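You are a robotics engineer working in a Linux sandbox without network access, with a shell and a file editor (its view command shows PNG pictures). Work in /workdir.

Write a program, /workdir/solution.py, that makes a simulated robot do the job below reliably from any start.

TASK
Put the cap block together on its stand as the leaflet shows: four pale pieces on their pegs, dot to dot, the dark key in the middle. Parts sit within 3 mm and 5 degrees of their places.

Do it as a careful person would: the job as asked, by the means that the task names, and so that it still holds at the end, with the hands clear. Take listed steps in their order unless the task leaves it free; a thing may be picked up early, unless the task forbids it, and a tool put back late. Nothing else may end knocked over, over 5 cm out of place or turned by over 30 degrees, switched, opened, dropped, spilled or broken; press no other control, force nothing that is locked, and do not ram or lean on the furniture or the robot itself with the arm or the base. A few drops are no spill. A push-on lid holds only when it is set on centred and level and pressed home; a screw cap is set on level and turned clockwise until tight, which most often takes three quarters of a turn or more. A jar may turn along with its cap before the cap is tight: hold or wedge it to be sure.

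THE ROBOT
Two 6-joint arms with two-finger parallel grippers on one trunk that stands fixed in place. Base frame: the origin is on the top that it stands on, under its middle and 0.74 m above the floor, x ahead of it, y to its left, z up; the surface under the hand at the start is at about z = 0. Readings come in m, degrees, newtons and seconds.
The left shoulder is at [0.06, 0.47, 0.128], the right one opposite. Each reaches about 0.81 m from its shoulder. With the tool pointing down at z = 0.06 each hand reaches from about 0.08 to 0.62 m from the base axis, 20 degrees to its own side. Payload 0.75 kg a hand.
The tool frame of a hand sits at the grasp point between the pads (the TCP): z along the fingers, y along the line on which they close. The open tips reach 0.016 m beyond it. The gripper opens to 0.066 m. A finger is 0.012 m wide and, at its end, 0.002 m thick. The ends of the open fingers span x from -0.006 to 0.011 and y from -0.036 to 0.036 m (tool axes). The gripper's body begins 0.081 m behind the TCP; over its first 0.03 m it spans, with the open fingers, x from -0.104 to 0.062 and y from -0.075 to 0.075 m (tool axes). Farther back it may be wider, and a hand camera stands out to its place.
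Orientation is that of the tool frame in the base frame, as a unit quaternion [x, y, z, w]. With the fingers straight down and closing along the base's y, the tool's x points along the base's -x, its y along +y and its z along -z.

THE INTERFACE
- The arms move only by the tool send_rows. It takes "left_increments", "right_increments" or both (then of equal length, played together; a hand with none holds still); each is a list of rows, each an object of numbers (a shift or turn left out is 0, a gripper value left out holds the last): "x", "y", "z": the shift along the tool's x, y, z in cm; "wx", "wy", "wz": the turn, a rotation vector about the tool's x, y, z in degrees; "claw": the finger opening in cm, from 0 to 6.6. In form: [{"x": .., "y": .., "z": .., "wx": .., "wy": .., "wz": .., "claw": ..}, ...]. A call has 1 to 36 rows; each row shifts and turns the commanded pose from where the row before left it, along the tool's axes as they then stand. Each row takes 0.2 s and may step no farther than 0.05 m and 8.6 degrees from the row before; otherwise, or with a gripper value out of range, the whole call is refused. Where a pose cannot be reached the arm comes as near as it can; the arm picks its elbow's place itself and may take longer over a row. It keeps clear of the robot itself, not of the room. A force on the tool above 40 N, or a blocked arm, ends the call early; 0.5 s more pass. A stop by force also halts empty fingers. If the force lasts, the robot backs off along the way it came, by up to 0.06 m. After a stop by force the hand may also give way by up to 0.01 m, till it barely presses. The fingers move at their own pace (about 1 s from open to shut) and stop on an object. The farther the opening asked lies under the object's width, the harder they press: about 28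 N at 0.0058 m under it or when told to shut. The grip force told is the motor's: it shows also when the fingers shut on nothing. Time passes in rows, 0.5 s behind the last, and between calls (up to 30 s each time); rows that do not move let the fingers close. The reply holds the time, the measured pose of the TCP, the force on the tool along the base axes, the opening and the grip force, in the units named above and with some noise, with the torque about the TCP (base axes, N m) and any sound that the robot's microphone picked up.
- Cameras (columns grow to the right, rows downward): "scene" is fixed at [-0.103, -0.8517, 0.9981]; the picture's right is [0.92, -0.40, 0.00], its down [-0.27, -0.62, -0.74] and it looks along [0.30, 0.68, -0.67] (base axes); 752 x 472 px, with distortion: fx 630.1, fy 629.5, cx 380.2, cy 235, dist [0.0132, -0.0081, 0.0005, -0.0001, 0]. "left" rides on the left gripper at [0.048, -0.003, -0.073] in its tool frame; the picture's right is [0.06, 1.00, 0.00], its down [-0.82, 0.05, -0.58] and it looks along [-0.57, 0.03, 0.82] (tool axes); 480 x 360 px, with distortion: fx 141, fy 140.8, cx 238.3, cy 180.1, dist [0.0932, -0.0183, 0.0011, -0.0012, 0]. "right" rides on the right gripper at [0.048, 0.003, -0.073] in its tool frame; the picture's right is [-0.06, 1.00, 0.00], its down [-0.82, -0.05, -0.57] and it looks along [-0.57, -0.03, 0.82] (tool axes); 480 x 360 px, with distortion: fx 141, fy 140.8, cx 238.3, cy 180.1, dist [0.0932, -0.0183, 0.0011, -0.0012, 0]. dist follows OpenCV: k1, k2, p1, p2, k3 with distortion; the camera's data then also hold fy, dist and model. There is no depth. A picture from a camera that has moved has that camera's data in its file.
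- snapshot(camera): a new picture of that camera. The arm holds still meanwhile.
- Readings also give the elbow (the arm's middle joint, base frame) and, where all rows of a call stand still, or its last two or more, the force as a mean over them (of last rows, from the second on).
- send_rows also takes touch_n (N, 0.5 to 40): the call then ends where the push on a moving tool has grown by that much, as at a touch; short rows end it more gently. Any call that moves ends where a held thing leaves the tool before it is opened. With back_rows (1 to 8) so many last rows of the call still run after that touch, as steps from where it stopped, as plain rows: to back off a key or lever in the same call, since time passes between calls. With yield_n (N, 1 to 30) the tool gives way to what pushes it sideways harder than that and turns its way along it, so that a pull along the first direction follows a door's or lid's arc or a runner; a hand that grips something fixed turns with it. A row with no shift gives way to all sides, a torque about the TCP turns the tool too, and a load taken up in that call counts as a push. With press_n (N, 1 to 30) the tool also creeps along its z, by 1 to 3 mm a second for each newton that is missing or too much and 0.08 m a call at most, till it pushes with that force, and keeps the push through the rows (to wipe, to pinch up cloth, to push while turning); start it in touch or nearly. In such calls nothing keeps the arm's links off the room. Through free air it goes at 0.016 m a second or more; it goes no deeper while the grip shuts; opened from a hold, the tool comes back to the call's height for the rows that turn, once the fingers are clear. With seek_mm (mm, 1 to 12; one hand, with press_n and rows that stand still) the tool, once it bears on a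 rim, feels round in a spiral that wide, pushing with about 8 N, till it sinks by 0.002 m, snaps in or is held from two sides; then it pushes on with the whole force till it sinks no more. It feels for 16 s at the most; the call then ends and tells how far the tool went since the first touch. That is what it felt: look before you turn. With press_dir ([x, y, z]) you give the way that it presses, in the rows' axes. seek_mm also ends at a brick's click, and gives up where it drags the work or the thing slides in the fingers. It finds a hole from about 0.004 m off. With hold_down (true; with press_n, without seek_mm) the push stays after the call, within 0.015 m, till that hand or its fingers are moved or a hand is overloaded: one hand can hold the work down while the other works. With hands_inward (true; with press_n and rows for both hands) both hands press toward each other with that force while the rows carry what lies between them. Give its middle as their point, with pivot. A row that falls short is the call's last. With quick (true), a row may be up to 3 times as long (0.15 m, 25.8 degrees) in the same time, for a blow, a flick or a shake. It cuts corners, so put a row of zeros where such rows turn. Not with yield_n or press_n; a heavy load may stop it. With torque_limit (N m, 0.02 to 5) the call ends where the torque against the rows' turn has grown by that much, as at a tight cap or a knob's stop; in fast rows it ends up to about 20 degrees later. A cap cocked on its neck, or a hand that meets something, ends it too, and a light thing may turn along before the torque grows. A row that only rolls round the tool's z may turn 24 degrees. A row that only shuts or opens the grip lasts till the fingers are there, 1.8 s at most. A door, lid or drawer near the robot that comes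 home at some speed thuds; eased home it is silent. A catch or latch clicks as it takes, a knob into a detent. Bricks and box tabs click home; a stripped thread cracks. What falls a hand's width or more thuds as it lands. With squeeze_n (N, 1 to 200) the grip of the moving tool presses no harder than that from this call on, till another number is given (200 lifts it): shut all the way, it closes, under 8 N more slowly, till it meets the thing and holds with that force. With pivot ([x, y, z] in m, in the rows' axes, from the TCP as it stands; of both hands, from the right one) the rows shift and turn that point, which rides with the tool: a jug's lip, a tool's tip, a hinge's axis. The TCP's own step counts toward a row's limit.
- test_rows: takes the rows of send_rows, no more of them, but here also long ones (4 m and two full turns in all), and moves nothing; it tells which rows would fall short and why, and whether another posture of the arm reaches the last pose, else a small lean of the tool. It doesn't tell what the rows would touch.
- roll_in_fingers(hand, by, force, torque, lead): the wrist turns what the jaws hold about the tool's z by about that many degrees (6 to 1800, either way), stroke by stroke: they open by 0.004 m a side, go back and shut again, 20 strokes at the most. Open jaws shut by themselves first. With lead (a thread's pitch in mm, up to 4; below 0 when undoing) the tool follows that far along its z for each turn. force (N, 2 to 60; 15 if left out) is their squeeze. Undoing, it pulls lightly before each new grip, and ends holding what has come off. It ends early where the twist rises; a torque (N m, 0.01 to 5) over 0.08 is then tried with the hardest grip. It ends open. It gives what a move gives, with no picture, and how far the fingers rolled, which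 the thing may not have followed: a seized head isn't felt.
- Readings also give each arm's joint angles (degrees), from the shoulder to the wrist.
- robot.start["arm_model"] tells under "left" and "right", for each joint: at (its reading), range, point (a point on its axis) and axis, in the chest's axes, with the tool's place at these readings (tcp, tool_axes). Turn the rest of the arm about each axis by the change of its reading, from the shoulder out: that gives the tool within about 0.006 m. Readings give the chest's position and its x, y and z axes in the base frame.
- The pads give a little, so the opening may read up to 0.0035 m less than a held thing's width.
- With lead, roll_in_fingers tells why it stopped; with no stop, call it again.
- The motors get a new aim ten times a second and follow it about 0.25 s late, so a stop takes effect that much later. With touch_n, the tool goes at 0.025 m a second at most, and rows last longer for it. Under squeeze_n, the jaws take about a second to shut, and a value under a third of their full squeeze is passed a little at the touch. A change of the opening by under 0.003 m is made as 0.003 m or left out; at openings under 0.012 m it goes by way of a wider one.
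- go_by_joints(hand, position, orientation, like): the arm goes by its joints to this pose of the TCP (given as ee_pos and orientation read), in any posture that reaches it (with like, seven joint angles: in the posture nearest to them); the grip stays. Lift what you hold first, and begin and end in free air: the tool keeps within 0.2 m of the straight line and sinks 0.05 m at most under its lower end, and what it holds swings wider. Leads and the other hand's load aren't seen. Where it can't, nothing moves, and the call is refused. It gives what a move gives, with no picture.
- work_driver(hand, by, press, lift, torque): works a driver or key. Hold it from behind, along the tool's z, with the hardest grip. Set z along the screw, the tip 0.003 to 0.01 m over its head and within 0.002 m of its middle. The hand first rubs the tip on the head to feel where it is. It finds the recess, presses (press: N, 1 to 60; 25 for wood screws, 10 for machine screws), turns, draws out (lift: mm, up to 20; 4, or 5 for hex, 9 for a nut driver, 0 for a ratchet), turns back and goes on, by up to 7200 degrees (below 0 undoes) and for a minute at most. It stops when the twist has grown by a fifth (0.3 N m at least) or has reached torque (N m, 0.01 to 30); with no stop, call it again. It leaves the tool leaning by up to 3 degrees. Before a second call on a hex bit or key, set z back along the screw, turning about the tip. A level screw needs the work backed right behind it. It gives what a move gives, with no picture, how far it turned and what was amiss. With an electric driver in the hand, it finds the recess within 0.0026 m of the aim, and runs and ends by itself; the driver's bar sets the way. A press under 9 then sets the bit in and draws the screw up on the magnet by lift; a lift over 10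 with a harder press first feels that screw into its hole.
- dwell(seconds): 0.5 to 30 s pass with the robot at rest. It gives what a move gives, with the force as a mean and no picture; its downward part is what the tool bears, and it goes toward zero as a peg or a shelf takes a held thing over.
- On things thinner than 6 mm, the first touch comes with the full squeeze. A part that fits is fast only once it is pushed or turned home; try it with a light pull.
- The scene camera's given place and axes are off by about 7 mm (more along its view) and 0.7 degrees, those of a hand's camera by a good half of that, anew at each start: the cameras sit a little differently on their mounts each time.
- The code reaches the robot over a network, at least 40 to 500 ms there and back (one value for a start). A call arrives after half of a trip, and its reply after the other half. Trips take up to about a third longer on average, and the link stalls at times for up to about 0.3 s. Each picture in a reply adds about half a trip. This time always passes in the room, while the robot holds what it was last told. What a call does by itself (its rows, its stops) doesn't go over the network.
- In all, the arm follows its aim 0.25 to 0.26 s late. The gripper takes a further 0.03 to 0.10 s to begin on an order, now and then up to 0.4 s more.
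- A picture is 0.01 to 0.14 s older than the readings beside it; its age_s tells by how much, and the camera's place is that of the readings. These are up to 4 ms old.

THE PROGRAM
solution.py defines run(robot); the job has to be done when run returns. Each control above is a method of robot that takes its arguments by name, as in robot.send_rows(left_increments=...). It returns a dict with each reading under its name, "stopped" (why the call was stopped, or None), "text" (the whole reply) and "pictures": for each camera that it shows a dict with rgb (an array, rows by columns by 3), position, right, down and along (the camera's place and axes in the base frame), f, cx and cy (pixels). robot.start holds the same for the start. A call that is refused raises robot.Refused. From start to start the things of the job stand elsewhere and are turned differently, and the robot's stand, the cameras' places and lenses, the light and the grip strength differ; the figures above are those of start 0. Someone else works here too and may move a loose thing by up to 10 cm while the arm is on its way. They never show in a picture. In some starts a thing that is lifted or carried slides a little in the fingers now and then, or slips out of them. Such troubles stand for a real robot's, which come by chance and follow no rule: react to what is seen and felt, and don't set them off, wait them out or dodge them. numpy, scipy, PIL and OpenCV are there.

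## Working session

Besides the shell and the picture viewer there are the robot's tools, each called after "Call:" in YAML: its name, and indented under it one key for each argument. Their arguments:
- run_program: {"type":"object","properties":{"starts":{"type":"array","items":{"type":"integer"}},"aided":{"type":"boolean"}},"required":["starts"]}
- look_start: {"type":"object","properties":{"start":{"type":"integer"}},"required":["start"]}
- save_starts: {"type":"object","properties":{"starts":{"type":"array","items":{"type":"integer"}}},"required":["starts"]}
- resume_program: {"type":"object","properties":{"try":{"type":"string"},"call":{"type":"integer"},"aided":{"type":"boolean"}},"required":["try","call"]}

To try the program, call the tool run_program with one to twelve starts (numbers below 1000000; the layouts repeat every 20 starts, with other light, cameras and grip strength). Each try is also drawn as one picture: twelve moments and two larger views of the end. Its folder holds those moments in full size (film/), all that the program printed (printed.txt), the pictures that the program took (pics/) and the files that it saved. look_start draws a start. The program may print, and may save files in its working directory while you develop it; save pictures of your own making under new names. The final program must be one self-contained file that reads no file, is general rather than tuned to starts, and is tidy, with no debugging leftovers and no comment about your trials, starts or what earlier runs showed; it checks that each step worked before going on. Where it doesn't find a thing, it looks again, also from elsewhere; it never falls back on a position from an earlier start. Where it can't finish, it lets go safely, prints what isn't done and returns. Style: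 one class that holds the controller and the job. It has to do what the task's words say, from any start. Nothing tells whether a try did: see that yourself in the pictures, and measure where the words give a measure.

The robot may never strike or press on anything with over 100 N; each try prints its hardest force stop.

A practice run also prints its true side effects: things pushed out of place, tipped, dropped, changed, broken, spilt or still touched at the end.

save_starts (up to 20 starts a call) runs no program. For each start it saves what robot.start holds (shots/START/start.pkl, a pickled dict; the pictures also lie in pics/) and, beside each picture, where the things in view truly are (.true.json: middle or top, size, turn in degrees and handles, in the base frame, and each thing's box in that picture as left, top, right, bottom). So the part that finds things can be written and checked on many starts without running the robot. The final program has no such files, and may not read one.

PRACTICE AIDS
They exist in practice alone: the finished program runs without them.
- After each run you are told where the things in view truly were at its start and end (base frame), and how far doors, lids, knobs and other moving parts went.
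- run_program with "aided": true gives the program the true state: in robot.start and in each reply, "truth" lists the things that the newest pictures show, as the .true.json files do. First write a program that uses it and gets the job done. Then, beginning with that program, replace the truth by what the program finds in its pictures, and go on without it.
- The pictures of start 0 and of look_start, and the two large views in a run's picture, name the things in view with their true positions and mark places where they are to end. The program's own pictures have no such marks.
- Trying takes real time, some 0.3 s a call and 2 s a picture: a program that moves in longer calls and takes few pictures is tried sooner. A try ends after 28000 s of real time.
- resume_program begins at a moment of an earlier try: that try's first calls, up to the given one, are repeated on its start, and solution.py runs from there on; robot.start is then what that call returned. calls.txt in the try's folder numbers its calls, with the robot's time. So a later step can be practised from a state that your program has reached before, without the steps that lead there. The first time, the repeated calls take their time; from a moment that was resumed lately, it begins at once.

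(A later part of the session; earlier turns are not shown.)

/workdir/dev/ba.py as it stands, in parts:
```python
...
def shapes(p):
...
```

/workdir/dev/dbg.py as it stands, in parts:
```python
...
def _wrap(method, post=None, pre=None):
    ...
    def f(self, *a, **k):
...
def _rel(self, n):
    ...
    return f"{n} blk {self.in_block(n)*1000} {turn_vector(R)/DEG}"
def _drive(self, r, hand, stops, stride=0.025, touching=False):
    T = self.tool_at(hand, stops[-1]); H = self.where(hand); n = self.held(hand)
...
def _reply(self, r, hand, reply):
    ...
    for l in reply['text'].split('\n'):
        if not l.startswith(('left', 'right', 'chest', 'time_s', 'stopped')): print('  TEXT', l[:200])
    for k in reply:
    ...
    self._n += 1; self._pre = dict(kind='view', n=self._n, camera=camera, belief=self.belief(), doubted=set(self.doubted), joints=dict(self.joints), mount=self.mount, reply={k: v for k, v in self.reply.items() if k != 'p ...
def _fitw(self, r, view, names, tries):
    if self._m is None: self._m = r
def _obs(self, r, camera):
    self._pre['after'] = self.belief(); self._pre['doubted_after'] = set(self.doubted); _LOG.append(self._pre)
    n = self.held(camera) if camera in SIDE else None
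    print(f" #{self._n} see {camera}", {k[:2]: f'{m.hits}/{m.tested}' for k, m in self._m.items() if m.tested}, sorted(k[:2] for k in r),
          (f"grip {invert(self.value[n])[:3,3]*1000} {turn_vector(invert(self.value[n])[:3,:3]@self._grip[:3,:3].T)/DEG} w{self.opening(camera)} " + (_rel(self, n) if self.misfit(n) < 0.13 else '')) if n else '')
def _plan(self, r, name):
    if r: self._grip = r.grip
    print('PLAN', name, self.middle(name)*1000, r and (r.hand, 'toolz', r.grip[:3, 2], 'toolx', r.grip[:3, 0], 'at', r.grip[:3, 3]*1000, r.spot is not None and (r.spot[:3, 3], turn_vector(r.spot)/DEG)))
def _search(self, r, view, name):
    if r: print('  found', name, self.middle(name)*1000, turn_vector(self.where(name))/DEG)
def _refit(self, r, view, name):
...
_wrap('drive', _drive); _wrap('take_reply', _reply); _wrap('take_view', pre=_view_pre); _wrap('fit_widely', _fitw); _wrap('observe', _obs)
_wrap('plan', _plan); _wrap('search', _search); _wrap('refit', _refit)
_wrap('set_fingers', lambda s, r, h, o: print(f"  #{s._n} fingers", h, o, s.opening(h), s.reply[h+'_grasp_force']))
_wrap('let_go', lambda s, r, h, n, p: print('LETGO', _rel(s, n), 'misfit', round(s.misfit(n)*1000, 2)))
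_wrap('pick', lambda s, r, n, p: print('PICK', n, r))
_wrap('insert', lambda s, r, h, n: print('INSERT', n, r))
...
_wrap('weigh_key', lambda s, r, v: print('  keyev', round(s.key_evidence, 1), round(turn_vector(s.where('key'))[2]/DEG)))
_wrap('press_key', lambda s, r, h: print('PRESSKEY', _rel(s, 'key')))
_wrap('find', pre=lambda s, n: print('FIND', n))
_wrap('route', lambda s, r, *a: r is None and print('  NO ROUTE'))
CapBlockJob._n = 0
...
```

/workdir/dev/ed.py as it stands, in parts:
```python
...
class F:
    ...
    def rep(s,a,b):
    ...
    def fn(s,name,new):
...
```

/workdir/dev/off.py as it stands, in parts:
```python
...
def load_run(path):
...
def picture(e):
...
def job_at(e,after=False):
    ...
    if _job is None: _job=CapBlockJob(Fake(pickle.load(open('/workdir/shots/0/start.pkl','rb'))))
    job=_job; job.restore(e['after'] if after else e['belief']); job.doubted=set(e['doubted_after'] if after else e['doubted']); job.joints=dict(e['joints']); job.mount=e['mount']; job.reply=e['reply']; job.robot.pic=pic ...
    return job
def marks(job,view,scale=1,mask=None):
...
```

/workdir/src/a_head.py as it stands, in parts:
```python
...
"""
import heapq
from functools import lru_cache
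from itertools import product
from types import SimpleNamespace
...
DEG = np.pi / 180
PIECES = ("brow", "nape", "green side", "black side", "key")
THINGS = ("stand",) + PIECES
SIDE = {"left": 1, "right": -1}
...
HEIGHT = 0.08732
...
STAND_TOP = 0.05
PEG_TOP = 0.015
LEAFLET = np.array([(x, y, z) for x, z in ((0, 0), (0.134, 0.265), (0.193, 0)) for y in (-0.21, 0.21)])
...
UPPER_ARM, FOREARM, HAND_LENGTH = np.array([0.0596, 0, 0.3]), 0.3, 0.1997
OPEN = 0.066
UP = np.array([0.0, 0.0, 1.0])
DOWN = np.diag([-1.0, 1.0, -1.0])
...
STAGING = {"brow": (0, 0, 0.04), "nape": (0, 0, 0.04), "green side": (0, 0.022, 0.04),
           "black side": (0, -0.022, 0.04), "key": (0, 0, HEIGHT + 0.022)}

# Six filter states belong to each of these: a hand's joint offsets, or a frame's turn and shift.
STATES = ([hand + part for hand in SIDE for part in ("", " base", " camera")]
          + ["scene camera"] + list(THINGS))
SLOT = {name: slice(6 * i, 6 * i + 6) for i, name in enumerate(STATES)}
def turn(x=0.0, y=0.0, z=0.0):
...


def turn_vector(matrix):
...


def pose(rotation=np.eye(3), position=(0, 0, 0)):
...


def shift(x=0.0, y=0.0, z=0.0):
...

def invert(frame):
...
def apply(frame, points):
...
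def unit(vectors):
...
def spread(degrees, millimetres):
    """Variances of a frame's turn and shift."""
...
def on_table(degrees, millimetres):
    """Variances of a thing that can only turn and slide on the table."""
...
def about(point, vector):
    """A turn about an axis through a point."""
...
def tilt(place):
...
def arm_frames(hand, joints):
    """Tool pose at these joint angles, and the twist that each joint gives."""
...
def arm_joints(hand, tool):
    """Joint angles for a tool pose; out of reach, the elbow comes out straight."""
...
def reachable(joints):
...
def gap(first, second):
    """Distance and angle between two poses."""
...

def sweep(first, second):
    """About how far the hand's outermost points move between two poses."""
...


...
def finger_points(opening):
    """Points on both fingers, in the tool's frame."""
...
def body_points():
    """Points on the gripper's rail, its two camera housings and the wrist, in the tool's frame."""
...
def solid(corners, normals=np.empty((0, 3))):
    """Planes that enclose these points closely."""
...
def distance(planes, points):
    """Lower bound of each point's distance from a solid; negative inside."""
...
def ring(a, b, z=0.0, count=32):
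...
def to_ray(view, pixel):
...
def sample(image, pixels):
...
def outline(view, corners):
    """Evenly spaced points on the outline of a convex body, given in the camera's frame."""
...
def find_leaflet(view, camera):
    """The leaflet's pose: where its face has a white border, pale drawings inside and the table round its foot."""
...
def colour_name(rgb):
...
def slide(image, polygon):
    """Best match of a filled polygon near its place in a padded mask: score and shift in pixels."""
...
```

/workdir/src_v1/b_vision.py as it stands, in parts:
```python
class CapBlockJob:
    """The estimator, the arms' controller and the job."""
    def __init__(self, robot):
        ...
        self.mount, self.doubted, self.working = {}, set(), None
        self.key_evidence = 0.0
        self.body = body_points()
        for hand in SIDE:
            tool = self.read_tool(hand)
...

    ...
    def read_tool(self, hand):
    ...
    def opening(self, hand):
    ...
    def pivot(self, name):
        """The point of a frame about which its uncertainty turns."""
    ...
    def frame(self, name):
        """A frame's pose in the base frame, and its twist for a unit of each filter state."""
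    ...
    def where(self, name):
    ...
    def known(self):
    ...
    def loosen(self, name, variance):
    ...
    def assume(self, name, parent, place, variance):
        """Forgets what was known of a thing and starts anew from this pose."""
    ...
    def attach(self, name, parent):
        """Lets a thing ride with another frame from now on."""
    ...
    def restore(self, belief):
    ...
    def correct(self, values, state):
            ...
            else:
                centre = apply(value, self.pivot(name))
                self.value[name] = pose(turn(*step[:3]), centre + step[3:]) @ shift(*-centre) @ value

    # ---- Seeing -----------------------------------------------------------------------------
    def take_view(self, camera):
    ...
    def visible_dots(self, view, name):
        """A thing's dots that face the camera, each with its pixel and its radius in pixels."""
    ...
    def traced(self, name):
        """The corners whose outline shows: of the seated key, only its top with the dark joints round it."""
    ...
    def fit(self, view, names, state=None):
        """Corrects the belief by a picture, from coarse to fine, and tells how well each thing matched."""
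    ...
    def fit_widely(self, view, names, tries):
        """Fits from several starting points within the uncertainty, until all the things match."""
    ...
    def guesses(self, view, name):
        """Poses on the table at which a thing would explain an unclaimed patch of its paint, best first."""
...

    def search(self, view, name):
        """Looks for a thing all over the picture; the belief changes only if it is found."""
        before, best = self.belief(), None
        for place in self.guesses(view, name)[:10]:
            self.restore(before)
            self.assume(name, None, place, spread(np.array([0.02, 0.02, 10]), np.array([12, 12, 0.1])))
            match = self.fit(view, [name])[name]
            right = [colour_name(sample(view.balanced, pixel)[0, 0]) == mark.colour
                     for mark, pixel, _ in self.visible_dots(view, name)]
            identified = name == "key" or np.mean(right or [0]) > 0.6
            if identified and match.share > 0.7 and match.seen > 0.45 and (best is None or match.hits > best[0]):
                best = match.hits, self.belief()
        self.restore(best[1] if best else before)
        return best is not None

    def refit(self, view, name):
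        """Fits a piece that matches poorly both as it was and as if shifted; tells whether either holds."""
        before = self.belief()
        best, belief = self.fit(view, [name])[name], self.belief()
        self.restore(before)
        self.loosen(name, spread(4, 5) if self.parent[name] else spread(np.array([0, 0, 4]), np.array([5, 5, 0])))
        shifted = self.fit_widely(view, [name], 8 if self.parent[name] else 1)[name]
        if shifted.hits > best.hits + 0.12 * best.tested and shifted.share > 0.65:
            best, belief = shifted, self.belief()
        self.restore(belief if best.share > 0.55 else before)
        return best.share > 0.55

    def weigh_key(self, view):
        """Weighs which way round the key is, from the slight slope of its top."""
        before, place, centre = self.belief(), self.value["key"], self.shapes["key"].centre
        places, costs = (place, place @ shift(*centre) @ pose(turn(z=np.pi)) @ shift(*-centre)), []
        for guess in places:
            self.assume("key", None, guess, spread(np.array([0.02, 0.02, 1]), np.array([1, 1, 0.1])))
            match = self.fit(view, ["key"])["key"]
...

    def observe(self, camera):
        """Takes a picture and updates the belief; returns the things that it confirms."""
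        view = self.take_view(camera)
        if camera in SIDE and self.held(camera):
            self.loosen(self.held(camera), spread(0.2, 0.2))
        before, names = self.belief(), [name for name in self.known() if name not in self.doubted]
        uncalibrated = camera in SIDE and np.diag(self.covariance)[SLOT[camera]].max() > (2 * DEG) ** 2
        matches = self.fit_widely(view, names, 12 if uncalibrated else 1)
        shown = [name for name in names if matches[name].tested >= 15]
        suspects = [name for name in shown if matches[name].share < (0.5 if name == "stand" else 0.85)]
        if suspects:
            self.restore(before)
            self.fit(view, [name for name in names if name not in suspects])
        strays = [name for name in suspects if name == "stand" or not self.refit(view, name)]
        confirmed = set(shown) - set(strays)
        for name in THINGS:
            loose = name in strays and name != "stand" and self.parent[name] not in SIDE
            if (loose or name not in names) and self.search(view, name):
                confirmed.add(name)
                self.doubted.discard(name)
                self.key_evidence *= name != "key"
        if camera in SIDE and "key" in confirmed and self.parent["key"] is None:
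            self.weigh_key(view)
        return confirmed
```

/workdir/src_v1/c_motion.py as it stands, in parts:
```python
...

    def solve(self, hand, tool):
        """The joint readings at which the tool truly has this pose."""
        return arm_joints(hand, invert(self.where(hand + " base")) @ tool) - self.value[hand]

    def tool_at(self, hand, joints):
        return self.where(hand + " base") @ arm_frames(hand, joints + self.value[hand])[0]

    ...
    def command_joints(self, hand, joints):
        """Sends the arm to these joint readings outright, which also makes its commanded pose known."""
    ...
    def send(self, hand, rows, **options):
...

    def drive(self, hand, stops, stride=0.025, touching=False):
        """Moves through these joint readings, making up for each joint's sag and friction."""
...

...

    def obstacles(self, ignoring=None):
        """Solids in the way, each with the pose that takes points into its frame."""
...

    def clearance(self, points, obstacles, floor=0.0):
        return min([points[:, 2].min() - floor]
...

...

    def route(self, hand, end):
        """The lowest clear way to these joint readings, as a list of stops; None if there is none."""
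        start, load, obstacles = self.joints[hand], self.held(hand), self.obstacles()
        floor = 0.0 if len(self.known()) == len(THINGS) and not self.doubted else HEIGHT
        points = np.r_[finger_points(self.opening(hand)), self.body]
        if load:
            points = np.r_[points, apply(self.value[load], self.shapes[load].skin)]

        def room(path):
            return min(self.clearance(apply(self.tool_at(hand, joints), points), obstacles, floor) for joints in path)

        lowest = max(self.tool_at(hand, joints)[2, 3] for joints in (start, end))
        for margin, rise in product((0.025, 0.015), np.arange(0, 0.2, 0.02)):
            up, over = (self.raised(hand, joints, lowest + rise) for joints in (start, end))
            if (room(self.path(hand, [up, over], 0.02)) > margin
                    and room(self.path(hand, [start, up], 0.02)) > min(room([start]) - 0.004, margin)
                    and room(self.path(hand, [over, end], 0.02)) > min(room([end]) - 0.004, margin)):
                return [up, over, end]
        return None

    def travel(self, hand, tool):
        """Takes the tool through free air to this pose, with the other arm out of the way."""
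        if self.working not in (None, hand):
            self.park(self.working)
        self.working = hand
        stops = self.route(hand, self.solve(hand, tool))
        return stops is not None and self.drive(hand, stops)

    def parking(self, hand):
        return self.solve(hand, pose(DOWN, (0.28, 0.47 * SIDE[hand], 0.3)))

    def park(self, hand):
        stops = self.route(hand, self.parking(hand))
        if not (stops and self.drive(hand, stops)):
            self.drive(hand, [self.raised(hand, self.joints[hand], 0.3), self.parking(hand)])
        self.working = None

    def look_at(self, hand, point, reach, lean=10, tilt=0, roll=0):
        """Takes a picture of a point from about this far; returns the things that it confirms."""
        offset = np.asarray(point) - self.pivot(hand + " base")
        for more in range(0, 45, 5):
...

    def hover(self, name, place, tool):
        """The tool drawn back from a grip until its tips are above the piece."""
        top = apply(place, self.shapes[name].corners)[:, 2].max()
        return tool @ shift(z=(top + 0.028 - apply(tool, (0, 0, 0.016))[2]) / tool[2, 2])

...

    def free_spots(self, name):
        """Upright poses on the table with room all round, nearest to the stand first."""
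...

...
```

```bash
cd /workdir/src; PYTHONPATH=../dev python3 - <<'EOF'
from ed import F
with F('b_vision.py') as f:
    f.rep('''        self.key_evidence = 0.0
        self.body = body_points()
''','''        self.key_evidence, self.leaflet = 0.0, None
        self.setbacks = Counter()
        self.body = body_points()
        self.mast = solid(np.r_[ring(0.055, 0.055), ring(0.055, 0.055, 0.1), ring(0.05, 0.05, 0.6) - (0.15, 0, 0)])
''')
    f.rep('''                centre = apply(value, self.pivot(name))
                self.value[name] = pose(turn(*step[:3]), centre + step[3:]) @ shift(*-centre) @ value
''','''                self.value[name] = shift(*step[3:]) @ about(apply(value, self.pivot(name)), step[:3]) @ value
''')
    f.fn('guesses','''    def guesses(self, view, name, stances):
        """Poses in these stances at which a thing would explain an unclaimed patch of its paint, best first."""
        shape, camera = self.shapes[name], self.where(view.camera + " camera")
        inward, unknown = invert(camera), view.covered.copy()
        for other in set(self.known()) - self.doubted - {name}:
            line = outline(view, apply(inward @ self.where(other), self.traced(other)))
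            if line and (self.shapes[other].paint == shape.paint or self.parent[other] in SIDE):
                cv2.fillPoly(unknown, [np.int32(line.pixels + 2 * line.outward)], 1)
        image = np.where(unknown > 0, np.float32(0.5), view.masks[shape.paint])
        patches = cv2.morphologyEx(np.uint8(image == 1), cv2.MORPH_OPEN, np.ones((3, 3)))
        _, _, boxes, middles = cv2.connectedComponentsWithStats(patches)
        found = []
        for pixel, stance, yaw in product(middles[1:][boxes[1:, 4] > 50], stances, np.arange(0, 360, 15) * DEG):
            for last in (False, True):
                ray = camera[:3, :3] @ to_ray(view, pixel)
                x, y, _ = camera[:3, 3] + ray * (apply(stance, shape.centre)[2] - camera[2, 3]) / min(ray[2], -1e-6)
                place = pose(turn(z=yaw), (x, y, 0)) @ stance
                line = -0.1 < x < 0.7 and abs(y) < 0.6 and outline(view, apply(inward @ place, shape.corners))
                if not line:
                    break
                score, move = slide(image, line.pixels)
                pixel = pixel + move
                if score < 0.35:
                    break
                if last:
                    found.append((score, place))
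        return [place for _, place in sorted(found, key=lambda item: -item[0])]

    def hypotheses(self, view, name):
        """Where a thing may be, as (parent, pose, variance, how odd that would be), the likeliest kinds first."""
        shape, anyhow = self.shapes[name], spread(15, 15)
        upright = self.guesses(view, name, [shape.upright])
        yield from ((None, place, on_table(10, 12), 0.0) for place in upright[:10])
        if name == "stand" or name not in self.value or "stand" not in self.value:
            return
        stand = self.where("stand")
        yield "stand", pose(), spread(0.3, 0.5), 0.0
        fallen = self.guesses(view, name, shape.fallen)
        yield from ((None, place, on_table(10, 12), 0.05) for place in fallen[:12])
        raised = self.guesses(view, name, [shift(z=STAND_TOP + 0.01) @ s for s in [shape.upright] + shape.fallen])
        raised = [place for place in raised if np.linalg.norm((apply(place, shape.centre) - stand[:3, 3])[:2]) < 0.13]
        stuck = [stand @ shift(z=height) for height in (PEG_TOP, 0.05, HEIGHT)]
        yield from ((None, place, anyhow, 0.15) for place in upright[:4] + fallen[:8] + raised[:6] + stuck)''')
    f.fn('search','''    def search(self, view, name):
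        """Looks for a thing all over the picture; the belief changes only if it is found."""
        before, best, lost = self.belief(), (0, None, 0), name in self.value
        for parent, place, variance, oddity in self.hypotheses(view, name):
            if oddity and best[2] > 0.93:
                break
            self.assume(name, parent, place, variance)
            match = self.fit(view, [name])[name]
            right = [colour_name(sample(view.balanced, pixel)[0, 0]) == mark.colour
                     for mark, pixel, _ in self.visible_dots(view, name)]
            identified = np.mean(right) > 0.6 if right else lost or name == "key"
            shown = match.tested >= 30 if parent else match.seen > 0.45
            possible = parent or name == "stand" or self.room(name, self.where(name)) > -0.01
            score = (3 * match.share - 2 - oddity) * match.tested
            if identified and shown and possible and match.share > 0.7 + oddity and score > best[0]:
                best = score, self.belief(), match.share * (oddity == 0)
            self.restore(before)
        if best[1]:
            self.restore(best[1])
            self.doubted.discard(name)
            self.key_evidence *= name != "key"
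        return bool(best[1])''')
    f.fn('refit','''    def refit(self, view, name):
        """Fits a piece that matches poorly both as it was and as if shifted; tells whether either holds."""
        before, held = self.belief(), self.parent[name] in SIDE
        best, belief = self.fit(view, [name])[name], self.belief()
        for scale in (1, 3) if held else (1,) if best.seen > 0.3 else ():
            self.restore(before)
            self.loosen(name, spread(4 * scale, 4 * scale) if self.parent[name] else on_table(4, 5))
            shifted = self.fit_widely(view, [name], 8 if self.parent[name] else 1)[name]
            if shifted.share > max(best.share + 0.12, 0.65) and shifted.hits > best.hits:
                best, belief = shifted, self.belief()
            if best.share > 0.75:
                break
        self.restore(belief if best.share > 0.55 else before)
        return best.share > 0.55''')
    f.rep('''        before, place, centre = self.belief(), self.value["key"], self.shapes["key"].centre
        places, costs = (place, place @ shift(*centre) @ pose(turn(z=np.pi)) @ shift(*-centre)), []
''','''        before, place = self.belief(), self.value["key"]
        places, costs = (place, place @ about(self.shapes["key"].centre, np.pi * UP)), []
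''')
    f.rep('''spread(np.array([0.02, 0.02, 1]), np.array([1, 1, 0.1]))''','on_table(1, 1)')
    f.fn('observe','''    def observe(self, camera):
        """Takes a picture and updates the belief; returns the things that it confirms."""
        view = self.view = self.take_view(camera)
        if camera in SIDE and self.held(camera):
            self.loosen(self.held(camera), spread(0.2, 0.2))
        before, names = self.belief(), [name for name in self.known() if name not in self.doubted]
        uncalibrated = camera in SIDE and np.diag(self.covariance)[SLOT[camera]].max() > (2 * DEG) ** 2
        matches = self.fit_widely(view, names, 12 if uncalibrated else 1)
        shown = [name for name in names if matches[name].tested >= 15]
        suspects = [name for name in shown if matches[name].share < (0.5 if name == "stand" else 0.85)]
        if suspects:
            self.restore(before)
            self.fit(view, [name for name in names if name not in suspects])
        strays = [name for name in suspects if name == "stand" or not self.refit(view, name)]
        confirmed = set(shown) - set(strays)
        if camera in SIDE and not uncalibrated:
            self.doubted |= {name for name in strays if name != "stand" and self.parent[name] is None
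                             and matches[name].seen > 0.4}
        for name in THINGS:
            if (name in self.doubted or name not in self.value) and self.search(view, name):
                confirmed.add(name)
        if camera in SIDE and "key" in confirmed and self.parent["key"] is None and tilt(self.value["key"]) < DEG:
            self.weigh_key(view)
        return confirmed''')
with F('a_head.py') as f:
    f.rep('import heapq\n','import heapq\nfrom collections import Counter\n')
    f.rep('''def sweep(first, second):''','''def sweep(first, second):''')
with F('c_motion.py') as f:
    f.fn('solve','''    def solve(self, hand, tool):
        """The joint readings at which the tool truly has this pose."""
        return arm_joints(hand, invert(self.value[hand + " base"]) @ tool) - self.value[hand]''')
    f.rep('''        return self.where(hand + " base") @ arm_frames''','''        return self.value[hand + " base"] @ arm_frames''')
    f.fn('path','''    def path(self, hand, stops, stride):
        """Joint readings along these stops, about a stride apart, easing in and out."""
        stops = np.array([start + (end - start) * share for start, end in zip(stops, stops[1:])
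                          for share in (0, 0.25, 0.5, 0.75)] + [stops[-1]])
        tools = [arm_frames(hand, joints)[0] for joints in stops]
        steps = np.maximum([sweep(*pair) for pair in zip(tools, tools[1:])], 0.2 * np.abs(np.diff(stops, axis=0)).max(1))
        along = np.r_[0, np.cumsum(steps + 1e-9)]
        eased = along[-1] * (1 - np.cos(np.linspace(0, np.pi, int(along[-1] / stride) + 2)[1:])) / 2
        return np.array([np.interp(eased, along, angles) for angles in stops.T]).T''')
    f.rep('def drive(self, hand, stops, stride=0.025, touching=False):','def drive(self, hand, stops, stride=0.02, touching=False):')
    f.fn('obstacles','''    def obstacles(self, ignoring=None, built=()):
        """Solids in the way, each with the pose that takes points into its frame; some pieces as if built in."""
        result = [(pose(), self.mast)]
        if self.leaflet is not None:
            result.append((invert(self.leaflet), solid(LEAFLET, [(-0.265, 0, 0.134)])))
        for name in set(self.known()) - self.doubted - {ignoring}:
            if name in built:
                result.append((invert(self.where("stand")), self.shapes[name].planes - (0, 0, 0, 0.004)))
            elif self.parent[name] not in SIDE:
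                shape = self.shapes[name]
                result.append((invert(self.where(name)), shape.bulk if name == "stand" else shape.planes))
        return result''')
    f.fn('clearance','''    def clearance(self, points, obstacles):
        return min(distance(planes, apply(inward, points)).min() for inward, planes in obstacles)

    def headroom(self, points, obstacles):
        """The clearance from the table as well."""
        return min(self.clearance(points, obstacles), points[:, 2].min())

    def room(self, name, place):
        return self.headroom(apply(place, self.shapes[name].skin), self.obstacles(name))''')
    f.fn('raised','''    def stretch_to(self, hand, tool):
        """Joint readings for a tool position, leaning the tool outward as far as the reach needs; or None."""
        outward = unit((tool[:3, 3] - self.pivot(hand + " base")) * (1, 1, 0))
        for lean in np.arange(0, 36, 4) * DEG:
            joints = self.solve(hand, about(tool[:3, 3], lean * np.cross(outward, UP)) @ tool)
            if reachable(joints):
                return joints
        return None''')
    f.fn('route','''    def route(self, hand, end):
        """Stops on a clear way to these joint readings, or None. A load is kept low, an empty hand high."""
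        start, load, obstacles = self.joints[hand], self.held(hand), self.obstacles()
        points = np.r_[finger_points(self.opening(hand)), self.body]
        if load:
            points = np.r_[points, apply(self.value[load], self.shapes[load].skin)]
        sure = len(self.known()) == len(THINGS) and not self.doubted
        level = 0.025 if sure and load else HEIGHT + 0.025 if sure else HEIGHT + STAND_TOP + 0.025
        direct = [self.tool_at(hand, joints) for joints in np.linspace(start, end, 11)]
        count = int(sum(map(sweep, direct, direct[1:])) / LATTICE) + 1
        direct = [self.tool_at(hand, joints) for joints in np.linspace(start, end, count + 1)]
        first, last = (0, 0, 0), (count, 0, 0)
        rooms = {node: self.headroom(apply(direct[node[0]], points), obstacles) for node in (first, last)}

        @lru_cache(None)
        def visit(node):
            """The joint readings at a node (along, outward, up), and the cost of a step through it."""
            tool = direct[node[0]]
            outward = unit((tool[:3, 3] - self.pivot(hand + " base")) * (1, 1, 0))
            joints = self.stretch_to(hand, shift(*LATTICE * (node[1] * outward + node[2] * UP)) @ tool)
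            if joints is None:
                return None, np.inf
            placed = apply(self.tool_at(hand, joints), points)
            room, above = self.headroom(placed, obstacles), placed[:, 2].min() - level
            needed = min(0.018, *(free - 0.003 + 0.003 * np.linalg.norm(np.subtract(node, at))
                                  for at, free in rooms.items()))
            cost = 1 + (max(0.032 - room, 0) / 0.008) ** 2 + max(-200 * above, 15 * above * bool(load))
            return joints, cost if room > needed else np.inf

        queue, came_from = [(0.0, 0.0, first, None)], {}
        while queue and last not in came_from and len(came_from) < 2500 and rooms[last] > -0.002:
            _, cost, node, previous = heapq.heappop(queue)
            if node in came_from:
                continue
            came_from[node] = previous
            for step in product((0, 1), (-1, 0, 1), (-1, 0, 1)):
                onward = tuple(a + b for a, b in zip(node, step))
                if onward[0] <= count and onward not in came_from and visit(onward)[1] < np.inf:
                    total = cost + visit(onward)[1] * np.linalg.norm(step)
                    heapq.heappush(queue, (total + 1.5 * np.linalg.norm(np.subtract(onward, last)), total, onward, node))
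        if last not in came_from:
            return None
        stops, node = [end], came_from[last]
        while node != first:
            stops, node = [visit(node)[0]] + stops, came_from[node]
        return stops''')
    f.fn('travel','''    def travel(self, hand, tool):
        """Takes the tool through free air to this pose, with the other arm out of the way."""
        if self.working not in (None, hand):
            self.park(self.working)
        self.working, end = hand, self.solve(hand, tool)
        stops = reachable(end) and self.route(hand, end)
        return bool(stops) and self.drive(hand, stops)''')
    f.fn('parking','''    def parking(self, hand):
        return pose(DOWN, (0.28, 0.47 * SIDE[hand], 0.3))''')
    f.fn('park','''    def park(self, hand):
        if not any(self.travel(hand, self.parking(hand)) for _ in range(3)):
            raise RuntimeError(f"the {hand} arm doesn't get out of the way")
        self.working = None''')
    f.fn('look_at','''    def look_at(self, hand, point, reach, lean=10, slant=0, roll=0):
        """Takes a picture of a point from about this far; returns the things that it confirms."""
        offset, points = np.asarray(point) - self.pivot(hand + " base"), np.r_[finger_points(OPEN), self.body]
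        for more in range(0, 45, 5):
            axes = (turn(z=np.arctan2(offset[1], offset[0])) @ turn(y=-(lean + more) * DEG)
                    @ turn(x=slant * DEG) @ DOWN @ turn(z=roll * DEG))
            tool = pose(axes, point) @ shift(-0.03, 0, 0.073 - reach)
            if reachable(self.solve(hand, tool)) and self.headroom(apply(tool, points), self.obstacles()) > 0.025:
                return self.observe(hand) if self.travel(hand, tool) else set()
        return set()''')
    f.fn('hover','''    def hover(self, name, place, tool):
        """The tool drawn back from a piece until its tips are above it."""
        top = apply(place, self.shapes[name].corners)[:, 2].max()
        return tool @ shift(z=min((top + 0.028 - apply(tool, (0, 0, 0.016))[2]) / tool[2, 2], -0.02))''')
    f.fn('rate','''    def ease(self, hand, tools):
        """How easily an arm goes through these tool poses; -inf if it can't."""
        joints = np.array([self.solve(hand, tool) for tool in tools])
        if not reachable(joints) or np.abs(np.diff(joints, axis=0)).max() > 60 * DEG:
            return -np.inf
        stretch = max(45 - joints[:, 2].min() / DEG, 0)
        return -np.arccos(-tools[0][2, 2]) - (stretch / 20) ** 2 - 0.05 * abs(joints[0, 5])

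    def rate(self, hand, name, grip, place, obstacles, least=0.001):
        """How well a hand can take or leave a piece at a place (None: in the block); -inf if it can't."""
        lift = (0, 0, 0.03)
        if place is None:
            lift = np.subtract(STAGING[name], (0, 0, self.release_height(name, grip)))
            place = self.where("stand") @ shift(z=self.release_height(name, grip))
        tool = place @ grip
        if tool[2, 2] > -0.5:
            return -np.inf
        hover = self.hover(name, place, tool)
        ease = self.ease(hand, [tool, hover, shift(*lift) @ tool])
        if ease == -np.inf:
            return ease
        points = np.r_[finger_points(OPEN), self.body]
        room = min([self.headroom(apply(tool + (hover - tool) * share, points), obstacles) for share in (0, 0.3, 0.6, 1)]
                   + [distance(self.shapes[name].planes, apply(grip, self.body)).min()])
        return ease + 150 * min(room, 0.014) if room > least else -np.inf''')
    f.fn('options','''    def options(self, name, place, among=None, built=()):
        """Ratings of the hands and grips that suit a piece at a place, best first."""
        obstacles, grips = self.obstacles(name, built), self.shapes[name].grips
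        ratings = [(self.rate(hand, name, grips[index][0], place, obstacles) - grips[index][1]
                    - self.setbacks[name, hand, index], (hand, index))
                   for hand, index in among or product(SIDE, range(len(grips)))]
        return {option: rating for rating, option in sorted(ratings, reverse=True) if rating > -np.inf}''')
    f.fn('free_spots','''    def free_spots(self, name, near):
        """Upright poses on the table with room all round, those nearest to a point first."""
        shape, obstacles = self.shapes[name], self.obstacles(name)
        grid = product(np.arange(0.1, 0.45, 0.04), np.arange(-0.32, 0.33, 0.04))
        for (x, y), yaw in product(sorted(grid, key=lambda xy: np.hypot(*(xy - near[:2]))), range(0, 360, 45)):
            spot = pose(turn(z=yaw * DEG), (x, y, 0)) @ shape.upright
            if self.clearance(apply(spot, shape.skin), obstacles) > 0.035:
                yield spot''')
    f.fn('plan','''    def plan_carry(self, name, aside):
        """The hand, grip and goal for a piece's next move; the goal is a spot on the table if no grip does it all."""
        takes, puts = self.options(name, self.where(name)), self.options(name, None)
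        choices = [(takes[option] + puts[option], option, None) for option in takes if option in puts and not aside]
        if takes and puts and not choices:
            for spot in self.free_spots(name, self.where("stand")[:3, 3]):
                leaves = self.options(name, spot, list(takes)[:16])
                retakes = leaves and self.options(name, spot, list(puts)[:8])
                if retakes:
                    onward = max(retakes[option] + puts[option] for option in retakes)
                    choices.append(max((takes[o] + leaves[o] + onward, o, spot) for o in leaves))
                if len(choices) >= 25:
                    break
        if not choices:
            return None
        _, (hand, index), spot = max(choices, key=lambda choice: choice[0])
        return SimpleNamespace(hand=hand, index=index, grip=self.shapes[name].grips[index][0], spot=spot)

    def plan_stroke(self, name, place, strokes, opening):
        """The best hand and stroke out of these, each a list of tool poses; None if none is clear and in reach."""
        obstacles, points, choices = self.obstacles(name), np.r_[finger_points(opening), self.body], []
        for hand, tools in product(SIDE, strokes):
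            poses = [self.hover(name, place, tools[0])] + tools + [tools[-1] @ shift(z=-0.04)]
            rating = self.ease(hand, poses)
            room = rating > -np.inf and min(self.headroom(apply(tool, points), obstacles) for tool in poses)
            if room > 0.003:
                choices.append((rating + 150 * min(room, 0.014), hand, tools))
        if not choices:
            return None
        _, hand, tools = max(choices, key=lambda choice: choice[0])
        return SimpleNamespace(hand=hand, opening=opening, tools=[invert(place) @ tool for tool in tools])

    def plan_righting(self, name, place):
        """A stroke that rolls a fallen piece onto its foot by its upper edge, as a book is pulled from a shelf."""
        shape, obstacles, inverted = self.shapes[name], self.obstacles(name), tilt(place) > 150 * DEG
        if tilt(place) < 60 * DEG or apply(place, shape.corners)[:, 2].min() > 0.004:
            return None
        foot = np.array([1.0, 0, 0]) if inverted else -UP
        ahead = unit(place[:3, :3] @ foot * (1, 1, 0))
        axis = np.cross(UP, ahead)
        across = place[:3, :3].T @ axis
        top = unit(np.cross(foot, across))
        edge = shape.corners[(shape.corners @ (top + foot)).argmax()]
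        touch = edge - 0.006 * foot + across * (across @ (shape.centre - edge))
        rolled, tips = place, [apply(place, touch + 0.008 * top)]
        while (rolled[:3, :3] @ foot)[2] > -np.cos(14 * DEG):
            if self.clearance(apply(rolled, shape.skin), obstacles) < 0.002 or len(tips) > 30:
                return None
            tips.append(apply(rolled, touch - 0.003 * top) - 0.003 * UP)
            corners = apply(rolled, shape.corners)
            rolled = about(corners[(corners @ (UP - 0.04 * ahead)).argmin()], 5 * DEG * axis) @ rolled
        strokes = [[pose(turn(*lean * DEG * axis) @ np.c_[ahead, axis, UP] @ DOWN @ turn(z=roll * DEG), tip)
                    @ shift(z=-0.016) for tip in tips] for lean, roll in product((15, 25, 35), (90, -90))]
        return self.plan_stroke(name, place, strokes, 0.0)

    def plan_push(self, name):
        """A stroke that slides a piece to where it can be gripped or righted, or else off the stand."""
        shape, place, obstacles = self.shapes[name], self.where(name), self.obstacles(name)
        skin, middle, fingers = apply(place, shape.skin), self.middle(name), finger_points(PUSH_OPENING)
        propped = skin[:, 2].min() > 0.004 or self.clearance(skin, obstacles) < -0.002
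        for length, ahead in product((0.04, 0.07, 0.1, 0.14, 0.18), ring(1, 1, count=24)):
            goal, axis = shift(*length * ahead) @ place, np.cross(UP, ahead)
            rooms = [self.clearance(skin + ahead * step, obstacles) for step in np.arange(0, length + 0.001, 0.01)]
            if min(rooms) < min(rooms[0] - 0.003, 0.004) or rooms[-1] < 0.015:
                continue
            strokes = []
            for lean, roll in product((20, 35, 5), (0, 180)):
                axes = turn(*-lean * DEG * axis) @ np.c_[ahead, axis, UP] @ DOWN @ turn(z=roll * DEG)
                tool = pose(axes, (*middle[:2], max(skin[:, 2].min(), 0) + 0.026))
                while distance(shape.planes, apply(invert(place) @ tool, fingers)).min() < 0.008:
                    tool = shift(*-0.003 * ahead) @ tool
                strokes.append([shift(*ahead * step) @ tool for step in np.arange(0, length + 0.011, 0.01)])
            stroke = self.plan_stroke(name, place, strokes, PUSH_OPENING)
            if stroke and (propped or self.plan_righting(name, goal) or self.options(name, goal)):
                return stroke
        return None''')
with F('a_head.py') as f:
    f.rep('''OPEN = 0.066
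''','''OPEN, PUSH_OPENING = 0.066, 0.024
LATTICE = 0.02
''')
EOF
cat > d_job.py <<'EOF'

    # ---- The job ----------------------------------------------------------------------------

    def middle(self, name):
        return apply(self.where(name), self.shapes[name].centre)

    def nearer_hand(self, point):
        return "left" if point[1] > 0 else "right"

    def misfit(self, name):
        """How far any corner of a piece is from its place in the block."""
        corners = self.shapes[name].skin
        return np.linalg.norm(apply(invert(self.where("stand")) @ self.where(name), corners) - corners, axis=1).max()

    def seated(self, name):
        return name not in self.doubted and self.parent[name] == "stand" and self.misfit(name) < 0.003

    def look_round(self, name, wanted):
        """Looks at a thing from several sides; tells whether it is confirmed that often."""
        hand = self.nearer_hand(self.middle(name))
        for view in VIEWS:
            wanted -= name in self.look_at(hand, self.middle(name), *view)
            if wanted == 0 or name in self.doubted:
                break
        return wanted == 0

    def find(self, name):
        """Sweeps the table with the cameras until a thing is seen, and seen again from other sides."""
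        last = self.middle(name) * (1, 1, 0) + 0.05 * UP if name in self.value else np.array([0.3, 0.0, 0.05])
        points = [np.array((x, y, 0.05)) for x, y in product((0.1, 0.24, 0.38, 0.5), (-0.3, -0.1, 0.1, 0.3))]
        points.sort(key=lambda point: (self.nearer_hand(point) != self.working, np.linalg.norm(point - last)))
        for reach, roll in ((0.27, 0), (0.22, 90), (0.22, -90)):
            for point in [last] + points:
                if (name in self.look_at(self.nearer_hand(point), point, reach, 0, 0, roll)
                        and (name == "stand" or self.look_round(name, 2))):
                    return
            if self.working:
                self.park(self.working)
            if name in self.observe("scene") and self.look_round(name, 2):
                return
        raise RuntimeError(f"the {name} is not to be seen")

    def survey(self):
        """Finds everything, and calibrates each arm by looking at the stand from several sides."""
        for hand in sorted(SIDE, key=lambda hand: -abs(self.reply[hand + "_ee_pos"][1])):
            self.set_fingers(hand, OPEN)
            self.command_joints(hand, self.solve(hand, self.parking(hand)))
        self.observe("scene")
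        scene = self.view
        self.leaflet = find_leaflet(scene, self.where("scene camera"))
        if "stand" not in self.value:
            self.find("stand")
        for hand in SIDE:
            shown = (view for view in VIEWS if "stand" in self.look_at(hand, self.middle("stand"), *view))
            if len(list(islice(shown, 5))) < 3:
                raise RuntimeError(f"the {hand} hand's camera doesn't show the stand")
        self.leaflet = find_leaflet(scene, self.where("scene camera"))

    def still_holds(self, hand, name):
        """Whether the piece is still between the fingers; if not, the hand opens and draws back."""
        if self.parent[name] != hand:
            return False
        if self.opening(hand) > 0.04 and self.reply[hand + "_grasp_force"] > 5:
            return True
        self.attach(name, None)
        self.doubted.add(name)
        self.set_fingers(hand, OPEN)
        self.draw_back(hand, 0.06)
        return False

    def draw_back(self, hand, length):
        """Draws the tool straight back, as far as the reach allows."""
        for tool in (self.where(hand) @ shift(z=-back) for back in np.arange(length, 0, -0.01)):
            if reachable(self.solve(hand, tool)):
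                self.slide_to(hand, tool)
                return

    def lift(self, hand, name):
        """Lifts a gripped piece, easing it away first from anything on the table that it stands close to."""
        tool, obstacles = self.where(hand), self.obstacles(name)
        points = np.r_[apply(self.where(name), self.shapes[name].skin), apply(tool, finger_points(self.opening(hand)))]
        aside = max(np.r_[np.zeros((1, 3)), ring(0.012, 0.012, count=12)],
                    key=lambda step: min(self.clearance(points + step, obstacles), 0.008))
        if aside.any() and points[:, 2].min() < 0.02:
            tool = shift(*aside) @ tool
            self.slide_to(hand, shift(z=0.006) @ tool, touching=True)
        if self.still_holds(hand, name):
            self.slide_to(hand, shift(z=0.03) @ tool)

    def come_down(self, hand, name, grip, shares):
        """Nears a tool pose on a piece in stages, looking at each; backs off if the piece isn't as expected."""
        expected = self.where(name)
        hover = self.hover(name, expected, expected @ grip)
        if not self.travel(hand, hover):
            return False
        for share in shares + (None,):
            if name not in self.observe(hand):
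                self.doubted.add(name)
                break
            tool = self.where(name) @ grip
            length, angle = gap(tool, expected @ grip)
            if length > 0.012 or angle > 8 * DEG:
                break
            if share is None:
                return True
            tool = tool + (self.hover(name, self.where(name), tool) - tool) * share
            self.settle(hand, tool, 0.002)
            if gap(self.where(hand), tool)[0] > 0.006:
                break
        self.slide_to(hand, hover)
        return False

    def pick(self, hand, name, grip):
        if not self.come_down(hand, name, grip, (0.75, 0.4, 0.0)):
            return False
        self.set_fingers(hand, 0)
        self.attach(name, hand)
        self.loosen(name, spread(2, 2))
        if self.still_holds(hand, name):
            self.observe(hand)
            self.lift(hand, name)
        return self.check_load(hand, name)

    def check_load(self, hand, name):
        """Whether the piece is felt and seen in the hand."""
        return self.still_holds(hand, name) and any(name in self.observe(hand) for _ in range(2))

    def tool_for(self, name, place):
        """The tool pose that brings the held piece to a place."""
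        return place @ invert(self.value[name])

    def bring(self, hand, name, place):
        """Carries the held piece through free air to a place."""
        for _ in range(3):
            arrived = self.travel(hand, self.tool_for(name, place))
            if not self.check_load(hand, name):
                return False
            if arrived:
                return True
        return False

    def in_block(self, name):
        """Where the foot of a piece is, in the stand's frame."""
        foot = self.shapes[name].centre * (1, 1, 0)
        return apply(invert(self.where("stand")) @ self.where(name), foot) - foot

    def align(self, hand, name, offset, tolerance):
        """Holds a piece at an offset from its place in the block, checked by pictures."""
        for _ in range(3):
            if self.rate(hand, name, invert(self.value[name]), None, self.obstacles(name), -0.003) == -np.inf:
                return False
            self.settle(hand, self.tool_for(name, self.where("stand") @ offset), tolerance)
            if not self.check_load(hand, name):
                return False
            miss = (self.where(hand) - self.tool_for(name, self.where("stand") @ offset))[:3, 3] * (1, 1, 0.4)
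            if np.linalg.norm(miss) < 1.5 * tolerance:
                break
        return np.linalg.norm(miss) < 0.004

    def press_to(self, hand, name, offset):
        """Moves a held piece toward an offset from its place, in touch or not; returns the height it gets to."""
        self.slide_to(hand, self.tool_for(name, self.where("stand") @ offset), touching=True)
        return self.in_block(name)[2]

    def feel_in(self, hand, name):
        """Rubs a piece round on whatever it bears on until it sinks; returns the height it gets to."""
        down = self.read_tool(hand)[2, :3] * -1
        if self.send(hand, [{}] * 3, press_n=8, seek_mm=4, press_dir=down.tolist()):
            self.command_joints(hand, self.joints[hand])
        return self.in_block(name)[2]

    def insert(self, hand, name):
        """Brings a held piece from its staging place onto its pegs, or into its slot."""
        outward = unit(np.array(STAGING[name]) * (1, 1, 0))
        mouth = HEIGHT if name == "key" else PEG_TOP
        above, near, within = (shift(*out * outward[:2], mouth + up)
                               for out, up in ((0.005, 0.015), (0.001, 0.006), (0.0005, -0.009)))
        for _ in range(4):
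            if not (self.align(hand, name, above, 0.002) and self.align(hand, name, near, 0.0012)):
                return False
            height, end = self.press_to(hand, name, within), self.release_height(name, invert(self.value[name]))
            if height > mouth - 0.003 and self.check_load(hand, name):
                height = self.feel_in(hand, name)
            for push in (0.001, 0.005, 0.01, 0.016):
                if end + 0.0015 < height < mouth - 0.003 and self.still_holds(hand, name):
                    height = self.press_to(hand, name, shift(z=end - push))
            if not self.check_load(hand, name):
                return False
            if self.in_block(name)[2] < end + 0.0025:
                return True
            self.press_to(hand, name, shift(z=mouth + 0.015))
        return False

    def let_go(self, hand, name, parent):
        """Opens the hand and draws it back, leaving the piece in the block or on the table."""
        self.drive(hand, [self.joints[hand]], touching=True)
        tool, place = self.where(hand), self.where(name)
        self.set_fingers(hand, OPEN)
        if parent:
            self.assume(name, parent, pose(), spread(0.3, 0.5))
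        else:
            self.assume(name, None, pose(turn(z=turn_vector(place)[2]), place[:3, 3] * (1, 1, 0)), on_table(2, 2))
        self.draw_back(hand, gap(tool, self.hover(name, place, tool))[0])
        if name not in self.observe(hand):
            self.doubted.add(name)

    def set_on_table(self, hand, name, spots):
        """Stands the held piece on the first of these spots that it can be brought to."""
        obstacles = self.obstacles(name)
        suited = (spot for spot in spots if self.parent[name] == hand
                  and self.rate(hand, name, invert(self.value[name]), spot, obstacles) > -np.inf)
        for spot in islice(suited, 4):
            if self.travel(hand, self.tool_for(name, shift(z=0.03) @ spot)):
                self.check_load(hand, name)
                for height in (0.008, -0.004):
                    if self.still_holds(hand, name):
                        self.slide_to(hand, self.tool_for(name, shift(z=height) @ spot), touching=height < 0)
                if self.still_holds(hand, name):
                    self.let_go(hand, name, None)
            self.still_holds(hand, name)
        if self.parent[name] == hand:
            raise RuntimeError(f"there is nowhere to set the {name} down")

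    def carry(self, name, aside=False):
        """Takes a piece into the block or, if need be, to a better spot; tells whether there was a way to try."""
        plan = self.plan_carry(name, aside)
        if plan is None:
            return False
        hand = plan.hand
        self.setbacks[name, hand, plan.index] += 0.15
        if (self.pick(hand, name, plan.grip) and plan.spot is None
                and self.bring(hand, name, self.where("stand") @ shift(*STAGING[name])) and self.insert(hand, name)):
            self.let_go(hand, name, "stand")
        elif self.held(hand):
            planned = [] if plan.spot is None else [plan.spot]
            self.set_on_table(hand, name, chain(planned, self.free_spots(name, self.middle(name))))
        return True

    def nudge(self, name):
        """Rights or slides a piece that can't be gripped; tells whether there was a way to try."""
        plan = self.plan_righting(name, self.where(name)) or self.plan_push(name)
        if plan is None:
            return False
        hand = plan.hand
        if self.come_down(hand, name, plan.tools[0], (1.0,)):
            tools = [self.where(name) @ tool for tool in plan.tools]
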